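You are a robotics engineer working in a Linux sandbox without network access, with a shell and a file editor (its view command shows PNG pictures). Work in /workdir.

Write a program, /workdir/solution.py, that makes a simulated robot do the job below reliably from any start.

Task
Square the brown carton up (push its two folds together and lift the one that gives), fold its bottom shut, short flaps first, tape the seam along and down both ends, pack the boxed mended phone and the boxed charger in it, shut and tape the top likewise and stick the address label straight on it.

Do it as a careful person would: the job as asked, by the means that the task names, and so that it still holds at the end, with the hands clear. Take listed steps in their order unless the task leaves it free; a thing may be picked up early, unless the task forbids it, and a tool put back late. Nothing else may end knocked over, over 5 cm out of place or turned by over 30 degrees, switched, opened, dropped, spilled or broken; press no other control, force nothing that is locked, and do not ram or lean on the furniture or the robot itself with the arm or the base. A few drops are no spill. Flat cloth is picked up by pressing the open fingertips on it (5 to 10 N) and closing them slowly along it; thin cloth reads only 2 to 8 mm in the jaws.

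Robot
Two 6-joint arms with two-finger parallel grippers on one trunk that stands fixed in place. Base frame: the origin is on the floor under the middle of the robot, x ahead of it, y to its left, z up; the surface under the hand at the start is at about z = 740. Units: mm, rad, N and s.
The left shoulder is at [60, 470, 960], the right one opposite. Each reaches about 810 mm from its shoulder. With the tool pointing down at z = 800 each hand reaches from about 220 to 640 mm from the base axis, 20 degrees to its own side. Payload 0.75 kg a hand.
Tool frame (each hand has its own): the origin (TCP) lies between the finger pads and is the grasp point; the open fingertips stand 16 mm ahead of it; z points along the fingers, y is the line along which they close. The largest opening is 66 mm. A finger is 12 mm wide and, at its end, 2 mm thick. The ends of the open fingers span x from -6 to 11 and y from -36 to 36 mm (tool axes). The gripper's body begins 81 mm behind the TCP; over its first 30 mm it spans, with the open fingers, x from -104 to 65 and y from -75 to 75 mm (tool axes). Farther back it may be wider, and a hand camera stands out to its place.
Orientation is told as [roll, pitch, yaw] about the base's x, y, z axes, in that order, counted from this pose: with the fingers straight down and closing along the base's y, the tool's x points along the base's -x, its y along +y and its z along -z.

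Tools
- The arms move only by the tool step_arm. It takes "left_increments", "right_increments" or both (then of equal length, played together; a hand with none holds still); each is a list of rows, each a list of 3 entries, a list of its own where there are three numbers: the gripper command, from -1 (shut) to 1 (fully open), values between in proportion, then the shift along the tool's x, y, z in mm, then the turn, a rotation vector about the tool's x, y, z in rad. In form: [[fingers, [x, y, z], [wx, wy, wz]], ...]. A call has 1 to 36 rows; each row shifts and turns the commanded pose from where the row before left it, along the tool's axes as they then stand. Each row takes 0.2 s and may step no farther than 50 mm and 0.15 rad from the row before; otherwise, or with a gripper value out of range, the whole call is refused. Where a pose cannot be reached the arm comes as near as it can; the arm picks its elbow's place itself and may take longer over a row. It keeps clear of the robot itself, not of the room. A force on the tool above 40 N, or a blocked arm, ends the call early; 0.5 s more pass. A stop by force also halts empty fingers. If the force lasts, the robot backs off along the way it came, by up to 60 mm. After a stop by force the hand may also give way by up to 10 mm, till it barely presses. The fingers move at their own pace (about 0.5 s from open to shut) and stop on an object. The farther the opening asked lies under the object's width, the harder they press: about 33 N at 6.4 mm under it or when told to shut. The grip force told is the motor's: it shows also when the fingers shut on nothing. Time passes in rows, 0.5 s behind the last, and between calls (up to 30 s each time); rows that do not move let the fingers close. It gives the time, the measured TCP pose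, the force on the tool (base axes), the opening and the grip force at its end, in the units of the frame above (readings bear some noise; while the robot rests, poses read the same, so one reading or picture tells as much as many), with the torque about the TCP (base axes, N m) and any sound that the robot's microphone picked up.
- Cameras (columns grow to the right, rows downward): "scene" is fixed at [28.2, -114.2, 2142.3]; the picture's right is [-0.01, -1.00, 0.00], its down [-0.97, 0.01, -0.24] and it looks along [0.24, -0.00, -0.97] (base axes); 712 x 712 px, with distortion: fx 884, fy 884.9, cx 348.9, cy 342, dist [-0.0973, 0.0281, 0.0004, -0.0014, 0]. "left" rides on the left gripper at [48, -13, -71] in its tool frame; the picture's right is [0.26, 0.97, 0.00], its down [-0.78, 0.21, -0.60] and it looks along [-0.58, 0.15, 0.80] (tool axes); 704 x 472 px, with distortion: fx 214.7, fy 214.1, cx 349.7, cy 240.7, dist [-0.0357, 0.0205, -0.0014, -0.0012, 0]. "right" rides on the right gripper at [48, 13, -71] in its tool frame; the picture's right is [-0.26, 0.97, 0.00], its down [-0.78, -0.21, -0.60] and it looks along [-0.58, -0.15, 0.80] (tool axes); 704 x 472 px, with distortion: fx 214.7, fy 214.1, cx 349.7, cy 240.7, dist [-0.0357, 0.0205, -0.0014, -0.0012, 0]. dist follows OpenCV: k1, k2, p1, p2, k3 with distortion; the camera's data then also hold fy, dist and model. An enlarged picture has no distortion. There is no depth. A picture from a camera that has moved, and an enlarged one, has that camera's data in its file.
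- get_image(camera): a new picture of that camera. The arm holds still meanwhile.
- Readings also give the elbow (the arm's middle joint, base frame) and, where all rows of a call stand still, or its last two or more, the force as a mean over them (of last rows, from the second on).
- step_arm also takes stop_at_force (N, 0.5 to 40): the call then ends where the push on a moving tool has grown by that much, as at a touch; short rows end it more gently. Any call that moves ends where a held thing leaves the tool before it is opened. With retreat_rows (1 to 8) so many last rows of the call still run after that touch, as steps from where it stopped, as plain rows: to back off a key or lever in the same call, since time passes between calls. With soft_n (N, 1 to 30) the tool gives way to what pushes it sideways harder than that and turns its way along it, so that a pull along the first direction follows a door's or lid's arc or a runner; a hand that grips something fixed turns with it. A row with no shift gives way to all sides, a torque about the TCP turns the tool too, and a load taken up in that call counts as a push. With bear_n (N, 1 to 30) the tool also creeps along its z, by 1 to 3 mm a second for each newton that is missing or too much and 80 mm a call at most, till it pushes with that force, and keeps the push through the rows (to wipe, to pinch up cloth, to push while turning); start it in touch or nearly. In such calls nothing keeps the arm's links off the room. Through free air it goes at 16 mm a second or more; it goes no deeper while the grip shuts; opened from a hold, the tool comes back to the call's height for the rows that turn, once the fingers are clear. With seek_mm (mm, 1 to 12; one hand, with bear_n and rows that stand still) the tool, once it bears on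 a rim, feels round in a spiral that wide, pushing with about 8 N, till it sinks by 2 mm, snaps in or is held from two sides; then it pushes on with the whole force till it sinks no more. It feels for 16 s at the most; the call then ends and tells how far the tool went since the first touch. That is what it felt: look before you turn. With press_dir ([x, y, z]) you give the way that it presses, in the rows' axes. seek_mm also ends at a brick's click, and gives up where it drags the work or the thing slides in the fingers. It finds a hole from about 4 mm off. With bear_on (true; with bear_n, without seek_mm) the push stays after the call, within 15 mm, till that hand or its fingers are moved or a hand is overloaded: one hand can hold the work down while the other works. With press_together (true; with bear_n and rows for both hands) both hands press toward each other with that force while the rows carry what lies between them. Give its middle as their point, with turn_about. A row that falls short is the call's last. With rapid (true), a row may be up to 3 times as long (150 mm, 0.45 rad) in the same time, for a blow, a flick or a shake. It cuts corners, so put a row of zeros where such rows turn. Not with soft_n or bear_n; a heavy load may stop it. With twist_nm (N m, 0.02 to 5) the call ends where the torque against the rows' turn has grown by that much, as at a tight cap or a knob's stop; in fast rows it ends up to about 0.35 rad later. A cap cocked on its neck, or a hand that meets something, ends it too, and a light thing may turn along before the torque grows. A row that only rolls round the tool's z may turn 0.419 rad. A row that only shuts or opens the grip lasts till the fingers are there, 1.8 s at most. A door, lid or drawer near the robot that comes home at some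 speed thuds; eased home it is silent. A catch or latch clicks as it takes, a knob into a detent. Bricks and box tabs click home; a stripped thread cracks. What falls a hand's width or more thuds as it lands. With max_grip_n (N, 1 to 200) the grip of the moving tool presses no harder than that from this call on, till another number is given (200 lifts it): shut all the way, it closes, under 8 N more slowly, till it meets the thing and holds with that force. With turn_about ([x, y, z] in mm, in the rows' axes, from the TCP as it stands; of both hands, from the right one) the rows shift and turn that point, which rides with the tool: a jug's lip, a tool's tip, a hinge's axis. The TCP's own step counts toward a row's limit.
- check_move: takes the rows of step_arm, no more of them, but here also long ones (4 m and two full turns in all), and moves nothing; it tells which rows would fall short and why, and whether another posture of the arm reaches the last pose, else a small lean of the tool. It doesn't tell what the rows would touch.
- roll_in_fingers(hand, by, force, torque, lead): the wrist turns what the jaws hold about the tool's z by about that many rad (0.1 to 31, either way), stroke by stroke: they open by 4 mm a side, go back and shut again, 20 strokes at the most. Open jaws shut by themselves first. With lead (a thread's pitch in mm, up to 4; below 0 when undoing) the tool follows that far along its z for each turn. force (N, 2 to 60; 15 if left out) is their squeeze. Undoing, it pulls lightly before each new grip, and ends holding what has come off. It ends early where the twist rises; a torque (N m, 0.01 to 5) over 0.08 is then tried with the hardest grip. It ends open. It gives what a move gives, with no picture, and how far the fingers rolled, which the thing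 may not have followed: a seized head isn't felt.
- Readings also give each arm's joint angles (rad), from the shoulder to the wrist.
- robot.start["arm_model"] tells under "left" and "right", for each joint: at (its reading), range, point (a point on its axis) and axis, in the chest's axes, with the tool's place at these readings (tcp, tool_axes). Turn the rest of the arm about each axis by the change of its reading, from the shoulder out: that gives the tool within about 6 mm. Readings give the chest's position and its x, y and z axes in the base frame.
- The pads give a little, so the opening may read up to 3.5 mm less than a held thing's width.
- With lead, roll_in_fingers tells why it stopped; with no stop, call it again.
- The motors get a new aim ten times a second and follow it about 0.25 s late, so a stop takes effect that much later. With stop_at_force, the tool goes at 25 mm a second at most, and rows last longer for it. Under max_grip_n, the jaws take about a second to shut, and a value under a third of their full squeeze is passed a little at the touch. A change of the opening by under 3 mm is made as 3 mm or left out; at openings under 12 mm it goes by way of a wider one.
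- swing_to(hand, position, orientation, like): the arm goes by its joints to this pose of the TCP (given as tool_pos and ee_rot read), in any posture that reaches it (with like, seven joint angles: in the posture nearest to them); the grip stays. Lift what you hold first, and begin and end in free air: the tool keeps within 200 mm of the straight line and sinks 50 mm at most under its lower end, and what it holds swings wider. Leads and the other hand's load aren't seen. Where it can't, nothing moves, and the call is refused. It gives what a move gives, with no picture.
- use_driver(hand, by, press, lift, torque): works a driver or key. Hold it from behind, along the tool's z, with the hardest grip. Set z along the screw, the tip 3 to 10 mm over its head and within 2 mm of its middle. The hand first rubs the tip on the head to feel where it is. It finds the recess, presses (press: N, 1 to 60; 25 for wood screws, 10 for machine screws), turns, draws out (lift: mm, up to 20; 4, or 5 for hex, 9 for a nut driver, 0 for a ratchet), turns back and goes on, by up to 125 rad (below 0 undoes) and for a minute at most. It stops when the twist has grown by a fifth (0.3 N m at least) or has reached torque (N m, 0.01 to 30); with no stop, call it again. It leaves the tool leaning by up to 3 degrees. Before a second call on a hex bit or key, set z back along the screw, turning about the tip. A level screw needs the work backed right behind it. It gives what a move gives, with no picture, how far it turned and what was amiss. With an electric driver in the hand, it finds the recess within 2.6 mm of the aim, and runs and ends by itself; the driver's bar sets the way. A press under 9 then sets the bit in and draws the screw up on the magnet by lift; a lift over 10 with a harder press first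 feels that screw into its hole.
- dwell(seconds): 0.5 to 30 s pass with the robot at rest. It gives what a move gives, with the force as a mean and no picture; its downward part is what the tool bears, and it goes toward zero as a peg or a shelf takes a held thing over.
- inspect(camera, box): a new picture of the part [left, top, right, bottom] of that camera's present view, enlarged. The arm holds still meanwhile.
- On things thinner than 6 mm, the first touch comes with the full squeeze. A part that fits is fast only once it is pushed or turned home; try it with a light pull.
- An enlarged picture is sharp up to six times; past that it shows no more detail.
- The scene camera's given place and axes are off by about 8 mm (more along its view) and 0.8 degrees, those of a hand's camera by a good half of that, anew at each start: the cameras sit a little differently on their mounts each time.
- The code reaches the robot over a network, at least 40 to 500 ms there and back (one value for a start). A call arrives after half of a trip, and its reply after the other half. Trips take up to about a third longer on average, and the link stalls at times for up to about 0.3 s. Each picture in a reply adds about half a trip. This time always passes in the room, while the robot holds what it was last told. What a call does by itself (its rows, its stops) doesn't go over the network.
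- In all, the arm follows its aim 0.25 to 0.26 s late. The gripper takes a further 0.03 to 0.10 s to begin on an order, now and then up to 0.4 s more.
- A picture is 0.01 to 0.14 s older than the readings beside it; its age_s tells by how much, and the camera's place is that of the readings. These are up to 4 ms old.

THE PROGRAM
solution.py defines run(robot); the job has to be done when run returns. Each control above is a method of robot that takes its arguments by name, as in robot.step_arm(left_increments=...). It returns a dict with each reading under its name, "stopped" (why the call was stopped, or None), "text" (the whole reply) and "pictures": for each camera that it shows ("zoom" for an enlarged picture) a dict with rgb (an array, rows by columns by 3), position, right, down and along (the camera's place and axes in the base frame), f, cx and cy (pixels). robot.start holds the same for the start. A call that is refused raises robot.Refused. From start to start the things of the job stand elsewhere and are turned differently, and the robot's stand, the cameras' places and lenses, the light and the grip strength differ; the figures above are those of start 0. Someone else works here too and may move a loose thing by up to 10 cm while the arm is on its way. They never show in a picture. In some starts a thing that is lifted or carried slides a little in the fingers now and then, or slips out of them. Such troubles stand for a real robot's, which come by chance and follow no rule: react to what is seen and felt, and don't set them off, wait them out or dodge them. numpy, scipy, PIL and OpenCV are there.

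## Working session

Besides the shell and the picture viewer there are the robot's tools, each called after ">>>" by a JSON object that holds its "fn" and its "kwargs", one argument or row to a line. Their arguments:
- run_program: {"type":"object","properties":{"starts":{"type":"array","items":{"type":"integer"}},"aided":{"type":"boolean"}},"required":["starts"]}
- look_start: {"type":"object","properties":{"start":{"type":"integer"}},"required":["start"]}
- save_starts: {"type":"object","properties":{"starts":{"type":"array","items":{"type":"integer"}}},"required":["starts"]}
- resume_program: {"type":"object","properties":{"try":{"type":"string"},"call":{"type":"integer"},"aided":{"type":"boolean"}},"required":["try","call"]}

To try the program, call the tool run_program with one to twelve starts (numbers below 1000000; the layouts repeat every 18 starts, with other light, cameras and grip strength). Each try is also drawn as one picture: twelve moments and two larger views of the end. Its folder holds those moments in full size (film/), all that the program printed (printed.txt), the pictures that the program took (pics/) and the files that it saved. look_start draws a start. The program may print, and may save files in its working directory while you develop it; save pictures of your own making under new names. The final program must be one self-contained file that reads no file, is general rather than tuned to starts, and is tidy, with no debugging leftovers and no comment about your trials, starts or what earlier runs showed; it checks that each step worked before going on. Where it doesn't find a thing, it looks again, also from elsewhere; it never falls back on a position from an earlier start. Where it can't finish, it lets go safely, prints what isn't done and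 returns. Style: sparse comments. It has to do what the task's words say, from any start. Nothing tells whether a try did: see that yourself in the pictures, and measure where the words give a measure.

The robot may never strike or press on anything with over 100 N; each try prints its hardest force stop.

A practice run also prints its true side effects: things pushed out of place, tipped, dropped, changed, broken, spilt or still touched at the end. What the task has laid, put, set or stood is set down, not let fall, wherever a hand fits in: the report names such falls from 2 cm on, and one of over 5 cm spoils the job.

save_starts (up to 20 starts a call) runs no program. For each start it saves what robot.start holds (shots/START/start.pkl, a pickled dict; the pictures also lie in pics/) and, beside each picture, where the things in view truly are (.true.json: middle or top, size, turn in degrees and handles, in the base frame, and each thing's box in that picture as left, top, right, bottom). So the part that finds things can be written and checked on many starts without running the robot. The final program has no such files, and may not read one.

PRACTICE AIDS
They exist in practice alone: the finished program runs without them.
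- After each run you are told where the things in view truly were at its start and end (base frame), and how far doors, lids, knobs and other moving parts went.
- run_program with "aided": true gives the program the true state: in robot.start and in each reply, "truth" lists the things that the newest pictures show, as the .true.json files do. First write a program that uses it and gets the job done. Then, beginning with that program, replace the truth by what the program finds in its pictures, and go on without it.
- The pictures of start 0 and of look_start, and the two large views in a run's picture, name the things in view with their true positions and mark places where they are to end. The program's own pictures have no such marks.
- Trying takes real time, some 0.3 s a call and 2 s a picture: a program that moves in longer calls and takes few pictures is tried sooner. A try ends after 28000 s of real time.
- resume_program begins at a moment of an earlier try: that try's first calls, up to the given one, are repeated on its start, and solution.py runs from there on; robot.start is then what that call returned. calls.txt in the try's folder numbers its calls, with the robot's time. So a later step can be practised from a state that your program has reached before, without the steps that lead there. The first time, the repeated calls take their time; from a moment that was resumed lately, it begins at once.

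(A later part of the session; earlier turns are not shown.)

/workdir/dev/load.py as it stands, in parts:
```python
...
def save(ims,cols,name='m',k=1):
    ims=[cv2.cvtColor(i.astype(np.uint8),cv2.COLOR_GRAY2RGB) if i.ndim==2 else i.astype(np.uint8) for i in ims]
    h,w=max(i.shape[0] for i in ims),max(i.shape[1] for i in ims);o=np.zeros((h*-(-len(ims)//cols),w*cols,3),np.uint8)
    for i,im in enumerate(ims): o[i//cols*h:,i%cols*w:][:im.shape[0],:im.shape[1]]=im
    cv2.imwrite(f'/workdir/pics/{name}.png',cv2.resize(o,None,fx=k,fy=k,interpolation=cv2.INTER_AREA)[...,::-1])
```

>>> {"fn": "resume_program", "kwargs": {
  "try": "113_start116",
  "call": 661
}}

```text
start 116: the program ran to its end; ended at 1396 s after 9 calls; force stops 0; side effects: none; picture: runs/124_start116/film.png
truly, at the start (base frame, mm): brown carton middle [353.0, -244.0, 742.0], turned -78.0 degrees; boxed mended phone middle [374.0, 82.0, 765.0], turned -164.0 degrees; brown carton inside top [310.0, -253.0, 818.0], turned -78.0 degrees; boxed charger middle [289.0, -34.0, 755.0], turned -26.0 degrees; address label middle [536.0, 42.0, 815.0], turned -95.0 degrees; brown carton left wall middle [346.0, -209.0, 748.0], turned to 2.0 degrees (shut 90.0, open 0.0); brown carton left bottom flap middle [263.0, -227.0, 748.0], turned to 0.0 degrees (shut 90.0, open 0.0); brown carton back wall middle [384.0, -390.0, 751.0], turned to 178.0 degrees (shut 90.0, open 0.0); brown carton back top flap middle [471.0, -372.0, 751.0], turned to 0.0 degrees (shut 90.0, open 0.0); brown carton left top flap middle [429.0, -192.0, 748.0], turned to 0.0 degrees (shut 90.0, open 0.0); brown carton front top flap middle [440.0, -225.0, 742.0], turned to 0.0 degrees (shut 90.0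, open 0.0); brown carton back bottom flap middle [297.0, -409.0, 751.0], turned to 0.0 degrees (shut 90.0, open 0.0); label feeder middle [562.0, 40.0, 777.0], turned -95.0 degrees; brown carton front bottom flap middle [266.0, -262.0, 742.0], turned to 0.0 degrees (shut 90.0, open 0.0); red tape gun middle [394.0, -571.0, 769.0], turned 10.0 degrees; leaflet middle [747.0, -313.0, 873.0], turned -98.0 degrees
truly, at the end (base frame, mm): brown carton middle [410.0, -241.0, 792.0], turned 179.0 degrees; boxed mended phone middle [425.0, -167.0, 770.0], turned 90.0 degrees; boxed charger middle [369.0, -164.0, 762.0], turned -90.0 degrees; address label middle [403.0, -137.0, 845.0], turned -90.0 degrees; brown carton left top flap middle [481.0, -167.0, 838.0], turned to 92.3 degrees (shut 90.0, open 0.0); brown carton left wall middle [519.0, -166.0, 792.0], turned to 87.5 degrees (shut 90.0, open 0.0); brown carton front top flap middle [410.0, -203.0, 843.0], turned to 90.2 degrees (shut 90.0, open 0.0); brown carton left bottom flap middle [481.0, -167.0, 745.0], turned to 89.7 degrees (shut 90.0, open 0.0); brown carton back top flap middle [405.0, -126.0, 843.0], turned to 90.4 degrees (shut 90.0, open 0.0); brown carton back wall middle [405.0, -88.0, 792.0], turned to 92.5 degrees (shut 90.0, open 0.0); brown carton front bottom flap middle [410.0, -203.0, 742.0], turned to 90.0 degrees (shut 90.0, open 0.0); brown carton back bottom flap middle [405.0, -126.0, 742.0], turned to 90.0 degrees (shut 90.0, open 0.0); leaflet middle [747.0, -313.0, 873.0], turned -98.0 degrees; label feeder middle [562.0, 40.0, 777.0], turned -95.0 degrees; brown carton right top flap middle [334.0, -162.0, 837.0], turned to 93.5 degrees (shut 90.0, open 0.0); brown carton right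 wall middle [295.0, -164.0, 792.0], turned to 87.5 degrees (shut 90.0, open 0.0)
truly, parts that move: brown carton left wall turns from 90 (shut) to 0 (open) degrees: 2 at the start, 2 to 134.5 on the way, 87.5 at the end; brown carton left bottom flap turns from 90 (shut) to 0 (open) degrees: 0 at the start, 0 to 154.6 on the way, 89.7 at the end; brown carton back wall turns from 90 (shut) to 0 (open) degrees: 178 at the start, 45.5 to 178 on the way, 92.5 at the end; brown carton back top flap turns from 90 (shut) to 0 (open) degrees: 0 at the start, -38.2 to 90.4 on the way, 90.4 at the end; brown carton left top flap turns from 90 (shut) to 0 (open) degrees: 0 at the start, 0 to 153.1 on the way, 92.3 at the end; brown carton front top flap turns from 90 (shut) to 0 (open) degrees: 0 at the start, -48.6 to 90.4 on the way, 90.2 at the end; brown carton back bottom flap turns from 90 (shut) to 0 (open) degrees: 0 at the start, 0 to 90.4 on the way, 90 at the end; brown carton front bottom flap turns from 90 (shut) to 0 (open) degrees: 0 at the start, -0.8 to 90.4 on the way, 90 at the end
```

>>> {"fn": "resume_program", "kwargs": {
  "try": "113_start117",
  "call": 632
}}

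```text
start 117: the program ran to its end; ended at 1236 s after 9 calls; force stops 0; side effects: none; picture: runs/125_start117/film.png
truly, at the start (base frame, mm): brown carton middle [378.0, -125.0, 742.0], turned -92.0 degrees; boxed mended phone middle [313.0, 136.0, 765.0], turned 102.0 degrees; brown carton inside top [333.0, -123.0, 818.0], turned -92.0 degrees; boxed charger middle [458.0, 108.0, 755.0], turned -138.0 degrees; address label middle [608.0, 111.0, 815.0], turned -68.0 degrees; brown carton back wall middle [372.0, -275.0, 751.0], turned to 178.0 degrees (shut 90.0, open 0.0); brown carton left wall middle [379.0, -90.0, 748.0], turned to 2.0 degrees (shut 90.0, open 0.0); brown carton front top flap middle [466.0, -129.0, 742.0], turned to 0.0 degrees (shut 90.0, open 0.0); brown carton front bottom flap middle [289.0, -122.0, 742.0], turned to 0.0 degrees (shut 90.0, open 0.0); brown carton back top flap middle [461.0, -278.0, 751.0], turned to 0.0 degrees (shut 90.0, open 0.0); brown carton back bottom flap middle [283.0, -272.0, 751.0], turned to 0.0 degrees (shut 90.0, open 0.0); brown carton left top flap middle [464.0, -93.0, 748.0], turned to 0.0 degrees (shut 90.0, open 0.0); brown carton left bottom flap middle [294.0, -87.0, 748.0], turned to 0.0 degrees (shut 90.0, open 0.0); label feeder middle [632.0, 121.0, 777.0], turned -68.0 degrees; red tape gun middle [444.0, -471.0, 769.0], turned 10.0 degrees; grey caddy middle [441.0, 440.0, 764.0], turned -90.0 degrees
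truly, at the end (base frame, mm): brown carton middle [399.0, -247.0, 792.0], turned -179.0 degrees; boxed mended phone middle [414.0, -172.0, 771.0], turned 90.0 degrees; brown carton inside top [399.0, -171.0, 748.0], turned -179.0 degrees; boxed charger middle [356.0, -171.0, 762.0], turned 92.0 degrees; address label middle [392.0, -144.0, 846.0], turned -90.0 degrees; brown carton left top flap middle [469.0, -171.0, 837.0], turned to 92.8 degrees (shut 90.0, open 0.0); brown carton left wall middle [507.0, -169.0, 792.0], turned to 87.5 degrees (shut 90.0, open 0.0); brown carton left bottom flap middle [469.0, -171.0, 745.0], turned to 89.7 degrees (shut 90.0, open 0.0); brown carton front top flap middle [399.0, -209.0, 843.0], turned to 90.2 degrees (shut 90.0, open 0.0); brown carton back top flap middle [392.0, -132.0, 843.0], turned to 90.4 degrees (shut 90.0, open 0.0); leaflet middle [745.0, -248.0, 873.0], turned -92.0 degrees; brown carton back wall middle [391.0, -94.0, 792.0], turned to 92.5 degrees (shut 90.0, open 0.0); brown carton front bottom flap middle [399.0, -209.0, 742.0], turned to 90.0 degrees (shut 90.0, open 0.0); brown carton right top flap middle [322.0, -170.0, 837.0], turned to 93.8 degrees (shut 90.0, open 0.0); brown carton right wall middle [284.0, -172.0, 792.0], turned to 87.5 degrees (shut 90.0, open 0.0); label feeder middle [632.0, 121.0, 777.0], turned -68.0 degrees
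truly, parts that move: brown carton back wall turns from 90 (shut) to 0 (open) degrees: 178 at the start, 45.7 to 178 on the way, 92.5 at the end; brown carton left wall turns from 90 (shut) to 0 (open) degrees: 2 at the start, 2 to 134.3 on the way, 87.5 at the end; brown carton front top flap turns from 90 (shut) to 0 (open) degrees: 0 at the start, -44.2 to 90.4 on the way, 90.2 at the end; brown carton front bottom flap turns from 90 (shut) to 0 (open) degrees: 0 at the start, -1.5 to 90.4 on the way, 90 at the end; brown carton back top flap turns from 90 (shut) to 0 (open) degrees: 0 at the start, -37.1 to 90.4 on the way, 90.4 at the end; brown carton back bottom flap turns from 90 (shut) to 0 (open) degrees: 0 at the start, 0 to 90.4 on the way, 90 at the end; brown carton left top flap turns from 90 (shut) to 0 (open) degrees: 0 at the start, 0 to 153.4 on the way, 92.8 at the end; brown carton left bottom flap turns from 90 (shut) to 0 (open) degrees: 0 at the start, 0 to 154.9 on the way, 89.7 at the end
```

```bash
cd /workdir; cp final_113.py solution.py; cmp solution.py runs/113_start106/solution.py && echo restored; python3 - <<'E'
import glob,cv2,numpy as np
ims=[]
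for n in range(106,118):
    for k,(x0,y0) in (('near',(270,70)),('far',(240,130))):
        f=glob.glob(f'/workdir/runs/1*_start{n}/{k}.png')
        im=cv2.imread(f[-1])[y0:y0+240,x0:x0+270] if f else np.zeros((240,270,3),np.uint8)
        im=cv2.resize(im,(250,222));cv2.putText(im,f'{n} {k}',(3,14),0,.5,(0,255,255),1);ims.append(im)
cv2.imwrite('/workdir/pics/m.png',np.vstack([np.hstack(ims[i:i+6]) for i in range(0,24,6)]))
E
```

```text
restored
```

View /workdir/pics/m.png

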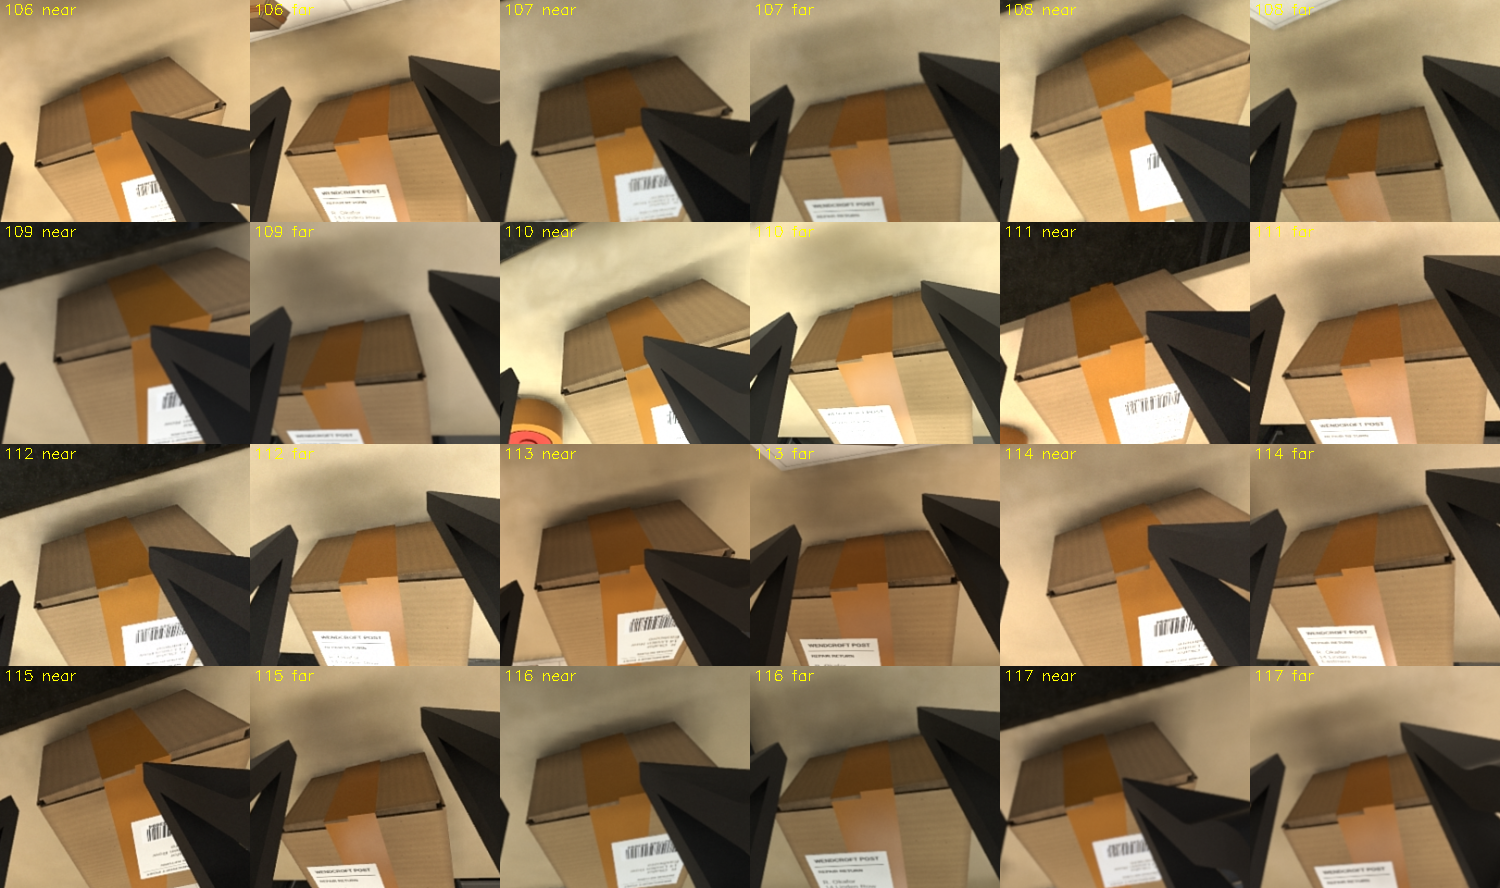

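```bash
cd /workdir && cmp solution.py final_113.py && echo same && wc -l solution.py && ls runs | tail -20 && ls runs/113_start113 && cat runs/113_start113/printed.txt | head -60 && grep -n -i "left the tool" runs/113_start113/calls.txt | head
```

```text
same
2480 solution.py
113_start110
113_start111
113_start112
113_start113
113_start114
113_start115
113_start116
113_start117
114_start106
115_start107
116_start108
117_start109
118_start110
119_start111
120_start112
121_start113
122_start114
123_start115
124_start116
125_start117
calls.txt
film
film.png
pics
printed.txt
solution.py
Trying again: stopped in row 6 (left hand): the held thing left the tool; the commanded pose is now the measured one
The carton is packed, taped and labelled.
```

```bash
cd /workdir && for d in runs/113_start*; do echo "== $d"; cat $d/printed.txt | head -20; grep -c -i "left the tool" $d/calls.txt; done
```

```text
== runs/113_start106
The carton is packed, taped and labelled.
0
== runs/113_start107
Trying again: the phone may have been moved
The carton is packed, taped and labelled.
0
== runs/113_start108
The carton is packed, taped and labelled.
0
== runs/113_start109
The carton is packed, taped and labelled.
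0
== runs/113_start110
Trying again: a long flap did not stay open
The carton is packed, taped and labelled.
0
== runs/113_start111
The carton is packed, taped and labelled.
0
== runs/113_start112
The carton is packed, taped and labelled.
0
== runs/113_start113
Trying again: stopped in row 6 (left hand): the held thing left the tool; the commanded pose is now the measured one
The carton is packed, taped and labelled.
0
== runs/113_start114
The carton is packed, taped and labelled.
0
== runs/113_start115
The carton is packed, taped and labelled.
0
== runs/113_start116
The carton is packed, taped and labelled.
0
== runs/113_start117
The carton is packed, taped and labelled.
0
```

```bash
cd /workdir && wc -l runs/113_start113/calls.txt && head -5 runs/113_start113/calls.txt | cut -c1-250 && grep -n -i -E "stop|held" runs/113_start113/calls.txt | cut -c1-220 | head -30; ls runs/113_start113/film runs/113_start113/pics | head -150; grep -n "Trying again" -B14 -A8 solution.py | head -90
```

```text
656 runs/113_start113/calls.txt
1 4.4 s step_arm
2 4.5 s inspect
3 4.7 s inspect
4 9.4 s step_arm
5 9.5 s get_image
runs/113_start113/film:
00_0s.png
01_58s.png
02_75s.png
03_135s.png
04_222s.png
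05_336s.png
06_539s.png
07_643s.png
08_758s.png
09_947s.png
10_1110s.png
11_1282s.png

runs/113_start113/pics:
000_left.json
000_left.png
000_right.json
000_right.png
000_scene.json
000_scene.png
002_zoom.json
002_zoom.png
003_zoom.json
003_zoom.png
006_left.json
006_left.png
007_right.json
007_right.png
009_left.json
009_left.png
010_right.json
010_right.png
013_left.json
013_left.png
014_right.json
014_right.png
016_left.json
016_left.png
017_right.json
017_right.png
020_left.json
020_left.png
021_right.json
021_right.png
024_left.json
024_left.png
025_right.json
025_right.png
027_left.json
027_left.png
028_right.json
028_right.png
031_left.json
031_left.png
032_right.json
032_right.png
037_scene.json
037_scene.png
038_zoom.json
038_zoom.png
039_scene.json
039_scene.png
040_zoom.json
040_zoom.png
041_zoom.json
041_zoom.png
042_scene.json
042_scene.png
043_zoom.json
043_zoom.png
044_zoom.json
044_zoom.png
045_scene.json
045_scene.png
046_zoom.json
046_zoom.png
047_zoom.json
047_zoom.png
048_scene.json
048_scene.png
049_zoom.json
049_zoom.png
050_zoom.json
050_zoom.png
051_scene.json
051_scene.png
052_zoom.json
052_zoom.png
053_zoom.json
053_zoom.png
054_scene.json
054_scene.png
055_zoom.json
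055_zoom.png
056_scene.json
056_scene.png
057_zoom.json
057_zoom.png
059_zoom.json
059_zoom.png
063_zoom.json
063_zoom.png
073_zoom.json
073_zoom.png
074_zoom.json
074_zoom.png
079_zoom.json
079_zoom.png
087_left.json
087_left.png
095_zoom.json
095_zoom.png
096_zoom.json
096_zoom.png
104_zoom.json
104_zoom.png
114_zoom.json
114_zoom.png
124_zoom.json
124_zoom.png
153_zoom.json
153_zoom.png
154_zoom.json
154_zoom.png
166_zoom.json
166_zoom.png
182_zoom.json
182_zoom.png
183_zoom.json
183_zoom.png
191_zoom.json
191_zoom.png
208_zoom.json
208_zoom.png
209_zoom.json
209_zoom.png
214_zoom.json
214_zoom.png
224_zoom.json
224_zoom.png
225_zoom.json
225_zoom.png
232_zoom.json
232_zoom.png
249_zoom.json
249_zoom.png
250_zoom.json
250_zoom.png
251_zoom.json
1856-                ('pack the charger', lambda: self.pack('charger')),
1857-                ('pack the phone', lambda: self.pack('phone')),
1858-                ('fold the short top flaps', lambda: self.fold_shorts(self.spots.pack)),
1859-                ('turn it for taping', lambda: self.swivel('left', 1, self.spots.top, -90)),
1860-                ('fold the long top flaps', lambda: self.fold_longs(self.spots.top)),
1861-                ('tape the top', lambda: self.tape(self.spots.top)),
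1862-                ('stick the label on', self.label),
1863-                ('put the tape gun back', lambda: self.restore_gun(self.at_home))]
1864-
1865-    def attempt(self, step):
1866-        for tries_left in range(TRIES)[::-1]:
1867-            try:
1868-                return step()
1869-            except (Failed, ValueError) as reason:
1870:                print('Trying again:' if tries_left else 'Giving up:', reason)
1871-                self.withdraw()
1872-        if self.held_label:
1873-            self.return_label()
1874-        raise Failed('too many tries')
1875-
1876-    def withdraw(self):
1877-        """Backs off, puts down what is held and parks the arms."""
1878-        for side, arm in self.rig.arm.items():
```

View /workdir/runs/113_start113/film.png

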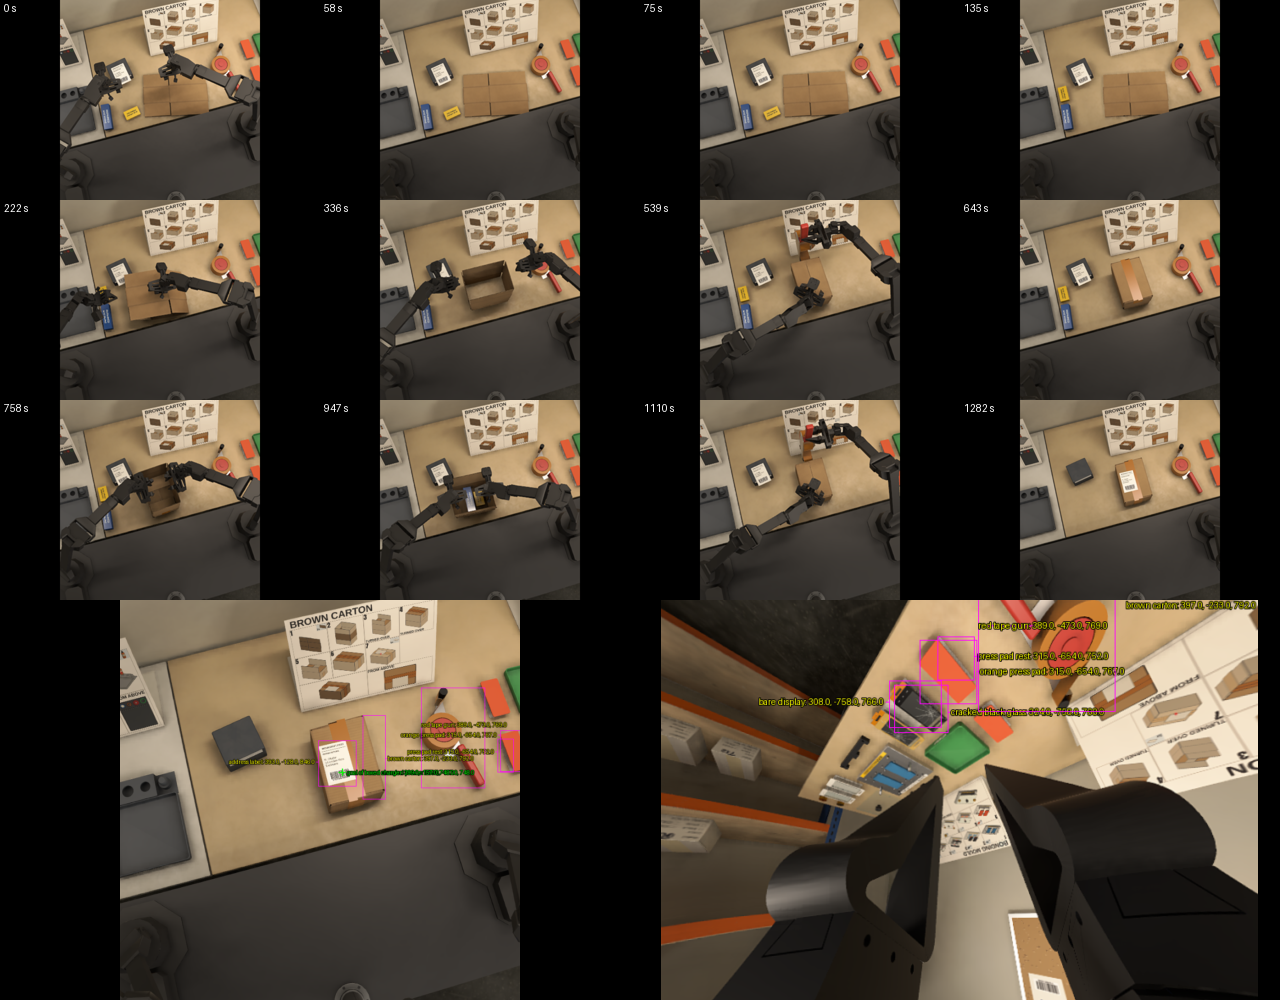

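```bash
cd /workdir && sed -n 33,100p runs/113_start113/calls.txt | tr '\n' ';'; echo; ls runs/113_start113/pics | grep png | tr '\n' ' '; echo; sed -n 1835,1900p solution.py
```

```text
33 58.2 s get_image;34 59.4 s inspect;35 59.7 s inspect;36 59.9 s get_image;37 61.4 s inspect;38 61.6 s inspect;39 61.8 s get_image;40 62.9 s inspect;41 63.1 s inspect;42 63.3 s get_image;43 67.2 s inspect;44 67.5 s inspect;45 67.7 s get_image;46 71.2 s inspect;47 71.5 s inspect;48 71.8 s get_image;49 74.6 s inspect;50 75.1 s get_image;51 85.2 s inspect;52 85.4 s inspect;53 90.5 s step_arm;54 91.4 s swing_to;55 91.5 s inspect;56 93.4 s step_arm;57 94.8 s step_arm;58 97.8 s step_arm;59 98.7 s swing_to;60 100.9 s step_arm;61 105.8 s step_arm;62 106.7 s swing_to;63 106.8 s inspect;64 107.0 s inspect;65 108.3 s step_arm;66 113.1 s step_arm;67 113.9 s swing_to;68 114.0 s inspect;69 116.0 s step_arm;70 117.4 s step_arm;71 119.4 s step_arm;72 122.5 s step_arm;73 123.8 s step_arm;74 124.6 s swing_to;75 124.7 s get_image;76 126.9 s step_arm;77 129.0 s step_arm;78 130.2 s step_arm;79 134.7 s step_arm;80 135.5 s swing_to;81 135.6 s inspect;82 135.8 s inspect;83 137.8 s step_arm;84 144.6 s step_arm;85 145.5 s swing_to;86 146.7 s step_arm;87 150.3 s step_arm;88 151.1 s swing_to;89 151.2 s inspect;90 153.4 s step_arm;91 155.2 s step_arm;92 157.1 s step_arm;93 163.9 s step_arm;94 164.7 s swing_to;95 168.1 s step_arm;96 169.0 s swing_to;97 169.1 s inspect;98 175.7 s step_arm;99 177.1 s swing_to;100 179.9 s step_arm;
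000_left.png 000_right.png 000_scene.png 002_zoom.png 003_zoom.png 006_left.png 007_right.png 009_left.png 010_right.png 013_left.png 014_right.png 016_left.png 017_right.png 020_left.png 021_right.png 024_left.png 025_right.png 027_left.png 028_right.png 031_left.png 032_right.png 037_scene.png 038_zoom.png 039_scene.png 040_zoom.png 041_zoom.png 042_scene.png 043_zoom.png 044_zoom.png 045_scene.png 046_zoom.png 047_zoom.png 048_scene.png 049_zoom.png 050_zoom.png 051_scene.png 052_zoom.png 053_zoom.png 054_scene.png 055_zoom.png 056_scene.png 057_zoom.png 059_zoom.png 063_zoom.png 073_zoom.png 074_zoom.png 079_zoom.png 087_left.png 095_zoom.png 096_zoom.png 104_zoom.png 114_zoom.png 124_zoom.png 153_zoom.png 154_zoom.png 166_zoom.png 182_zoom.png 183_zoom.png 191_zoom.png 208_zoom.png 209_zoom.png 214_zoom.png 224_zoom.png 225_zoom.png 232_zoom.png 249_zoom.png 250_zoom.png 251_zoom.png 255_zoom.png 260_zoom.png 266_right.png 272_right.png 274_right.png 290_right.png 324_right.png 345_right.png 350_right.png 360_zoom.png 361_scene.png 362_zoom.png 363_zoom.png 364_zoom.png 365_scene.png 366_zoom.png 367_zoom.png 368_scene.png 369_zoom.png 378_zoom.png 391_zoom.png 396_zoom.png 409_zoom.png 410_zoom.png 415_zoom.png 424_zoom.png 425_zoom.png 429_zoom.png 438_zoom.png 439_zoom.png 440_zoom.png 444_zoom.png 451_left.png 454_left.png 456_left.png 463_zoom.png 464_zoom.png 465_zoom.png 469_zoom.png 476_left.png 479_left.png 481_left.png 487_zoom.png 488_zoom.png 496_zoom.png 512_zoom.png 513_zoom.png 517_zoom.png 525_zoom.png 526_zoom.png 533_zoom.png 549_zoom.png 550_zoom.png 551_zoom.png 556_zoom.png 561_zoom.png 566_right.png 571_right.png 573_right.png 588_right.png 621_right.png 642_right.png 647_right.png 656_zoom.png 657_zoom.png 658_zoom.png 659_zoom.png 665_zoom.png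 676_zoom.png 677_zoom.png 703_zoom.png 704_scene.png 705_zoom.png 706_zoom.png 707_zoom.png 

    def __init__(self, robot):
        self.rig = Rig(robot)
        self.left, self.right = self.rig.arm.values()
        self.sight = Sight(self.rig)
        self.held_gun = self.held_item = self.held_label = self.grasp = self.sealed = None
        self.charger_end, self.label_skew = 1, 0

    def steps(self):
        return [('find the things', self.survey),
                ('make room', self.clear_away),
                ('square the carton up', self.square_up),
                ('stand it bottom up', self.stand_up),
                ('fold the short bottom flaps', lambda: self.fold_shorts(self.spots.stood)),
                ('turn it for taping', lambda: self.swivel('right', 0, self.spots.bottom, 90)),
                ('fold the long bottom flaps', lambda: self.fold_longs(self.spots.bottom)),
                ('tape the bottom', lambda: self.tape(self.spots.bottom)),
                ('put the tape gun back', lambda: self.restore_gun(self.at_home)),
                ('turn it over', self.turn_over),
                ('spread the top flaps', self.spread),
                ('turn it for packing', lambda: self.swivel('left', 1, self.spots.pack.facing(90), 90)),
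                ('pack the charger', lambda: self.pack('charger')),
                ('pack the phone', lambda: self.pack('phone')),
                ('fold the short top flaps', lambda: self.fold_shorts(self.spots.pack)),
                ('turn it for taping', lambda: self.swivel('left', 1, self.spots.top, -90)),
                ('fold the long top flaps', lambda: self.fold_longs(self.spots.top)),
                ('tape the top', lambda: self.tape(self.spots.top)),
                ('stick the label on', self.label),
                ('put the tape gun back', lambda: self.restore_gun(self.at_home))]

    def attempt(self, step):
        for tries_left in range(TRIES)[::-1]:
            try:
                return step()
            except (Failed, ValueError) as reason:
                print('Trying again:' if tries_left else 'Giving up:', reason)
                self.withdraw()
        if self.held_label:
            self.return_label()
        raise Failed('too many tries')

    def withdraw(self):
        """Backs off, puts down what is held and parks the arms."""
        for side, arm in self.rig.arm.items():
            if np.allclose(arm.q_aim, PARK[side]):
                continue
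            with suppress(Failed):
                if arm.load is not None and arm.gap < 10 and not self.held_label:
                    self.released(side)
                if arm.load is None and arm.gap > 2 and arm.aim.grip == -1:
                    self.rig.fingers(side, min(1.0, (arm.gap + 25) / 33 - 1))
                self.rig.go(side, moved(arm.aim, -arm.aim.R[:, 2] * 30 * (arm.load is None) + Z * 10),
                            moved(arm.aim, Z * 80), step=12)
        for _ in range(2):
            with suppress(Failed):
                if self.held_gun:
                    self.rig.park('left')
                    self.return_gun()
                if self.held_item:
                    self.set_down(self.places[self.held_item[0]])
                return self.rig.park()

    def released(self, side):
        self.rig.arm[side].empty()
        if side == 'right':
            self.held_gun = None
```

```bash
cd /workdir && python3 -c "
from PIL import Image, ImageDraw
n=['057_zoom','059_zoom','063_zoom','073_zoom','074_zoom','079_zoom','087_left','095_zoom']
W=400
m=Image.new('RGB',(W*4,W*2))
for i,k in enumerate(n):
    im=Image.open(f'runs/113_start113/pics/{k}.png').convert('RGB'); im.thumbnail((W,W))
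    ImageDraw.Draw(im).text((4,4),k,fill=(255,255,0)); m.paste(im,(i%4*W,i//4*W))
m.save('slip113_view.png')
"; grep -n "def clear_away" -A45 solution.py; grep -n "def pick" -A40 solution.py | head -90
```

```text
1988:    def clear_away(self):
1989-        """Sets aside the items that lie where the work is done."""
1990-        for name in ('phone', 'charger'):
1991-            item, place = self.find(name), self.places[name]
1992-            if norm(item.centre - place.centre) < 15 and abs(item.R[:, 0] @ place.R[:, 1]) < 0.25:
1993-                continue
1994-            if any(gaps_to([self.rig.boxes[other]], outline(place, 10))[0] < 15 for other in ITEMS if other != name):
1995-                place = self.places[name] = self.planner.parking(name, item, self.spots.pack)
1996-            if place is not item:
1997-                self.fetch(name, item)
1998-                self.set_down(place)
1999-                if norm(self.find(name).centre - place.centre) > 15:
2000-                    raise Failed(f'the {name} is not where it was put')
2001-
2002-    def lower_in(self, carton, middle, along, fall, tilt):
2003-        """Lowers the held item between the flaps, and takes it to its place above the floor."""
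2004-        rig, aside = self.rig, 1
2005-        height = FLOOR + rig.boxes[self.held_item[0]].half[2] - carton.level
2006-
2007-        def pose(along, up, tilt=0):
2008-            return item_pose(carton.at(along, aside, height + up),
2009-                             turn(carton.v, -tilt) @ turn(Z, carton.az + 90), self.held_item[1])
2010-
2011-        rig.enter('left', [pose(middle, 190), pose(along, fall, tilt)])
2012-        self.measure_item()
2013-        rig.go('left', pose(middle, 185), step=12)
2014-        for _ in range(3):
2015-            rig.go('left', pose(middle, 120), step=12)
2016-            self.measure_item()
2017-            rig.go('left', pose(middle, 112), pose(middle, 76), step=10)
2018-            slope = (self.left.R @ self.measure_item().R)[2, 0]
2019-            if abs(slope) < 0.1:
2020-                break
2021-            aside -= 4 * np.sign(slope)  # the higher end has caught on the rim
2022-        else:
2023-            rig.go('left', pose(middle, 185), step=12)
2024-            raise Failed('the item catches on the rim')
2025-        rig.go('left', pose(middle, fall + 12), pose(along, fall, tilt), step=10)
2026-        way_out = pose(along, fall + 25, tilt), pose(middle, 150), pose(middle, 185)
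2027-        rig.fingers('left', 0.85)
2028-        self.released('left')
2029-        rig.go('left', *way_out, step=12)
2030-
2031-    def misfit(self, name, item, carton):
2032-        """Whether the item is not in the carton, or lies where the phone has to go."""
2033-        if item is None or name == 'phone':
1943:    def pick(self, name, item, around, hover=70):
1944-        rig = self.rig
1945-        rig.boxes[name] = item
1946-        self.grasp, cost = self.planner.grasp(name, item, around)
1947-        if cost > 3 and norm(item.centre - self.places[name].centre) > 15:
1948-            self.grasp = self.planner.grasp(name, item, around, ALL_GRASPS)[0]
1949-        at, held = item_grasp(item, *self.grasp)
1950-        rig.enter('left', [moved(at, Z * hover), at])
1951-        self.sight.confirm(name, 'left')
1952-        rig.go('left', at, step=12)
1953-        width = rig.fingers('left', -1.0, 25) + 1
1954-        half = min(item.half, item.half[[0, 2, 1]], key=lambda half: abs(2 * half[1] - width))  # the grip tells its face
1955-        if abs(2 * half[1] - width) > 5:
1956-            raise Failed(f'the {name} was not gripped')
1957-        rig.boxes[name], held = item._replace(half=half), held._replace(p=held.p + at.R[2] * (half - item.half)[2])
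1958-        self.held_item, self.left.load = (name, held), box_balls(held, half)
1959-        rig.go('left', moved(self.left.aim, Z * hover), step=10)
1960-        self.check_grip()
1961-
1962-    def check_grip(self):
1963-        if self.left.gap < 20:
1964-            name = self.held_item[0]
1965-            self.released('left')
1966-            raise Failed(f'the {name} slipped out')
1967-
1968-    def measure_item(self):
1969-        self.check_grip()
1970-        name, held = self.held_item
1971-        half = self.rig.boxes[name].half
1972-        held = self.sight.held_item(held, half)
1973-        self.held_item, self.left.load = (name, held), box_balls(held, half)
1974-        return held
1975-
1976-    def set_down(self, place):
1977-        rig, (name, held) = self.rig, self.held_item
1978-        way_round = self.planner.grasp(name, place, [rig.hull], [(k, self.grasp[1]) for k in (0, 180)])[0][0]
1979-        half = rig.boxes[name].half
1980-        centre, axes, _ = rig.boxes[name] = Box(vec(*place.centre[:2], TABLE + half[2]), place.R @ turn(Z, way_round), half)
1981-        rig.enter('left', [item_pose(centre + Z * height, axes, held) for height in (45, 0)])
1982-        held = self.measure_item()
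1983-        rig.go('left', item_pose(centre + Z * 15, axes, held), item_pose(centre, axes, held), step=8)
```

View /workdir/slip113_view.png

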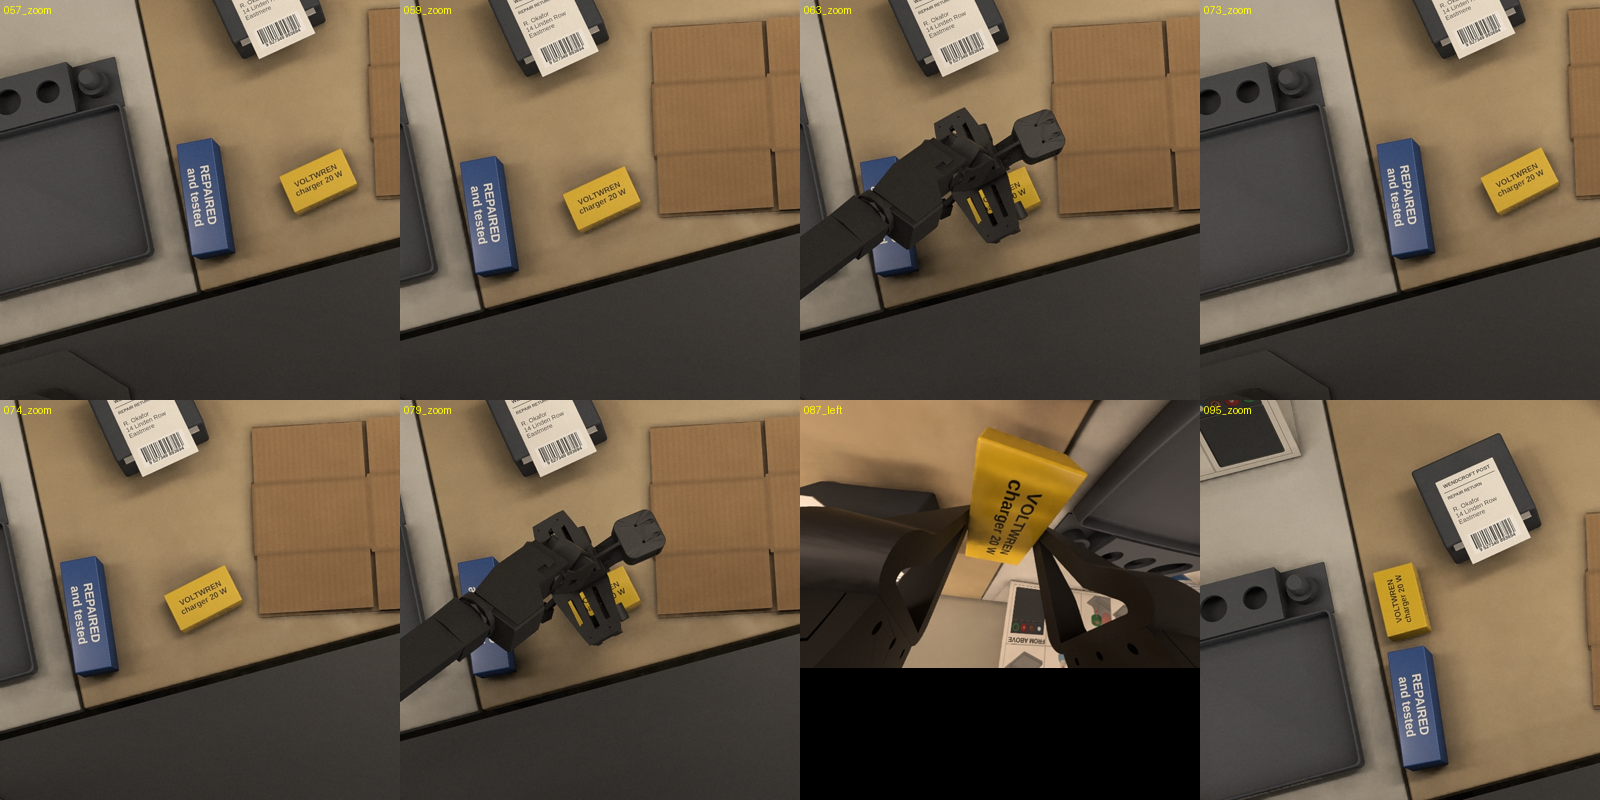

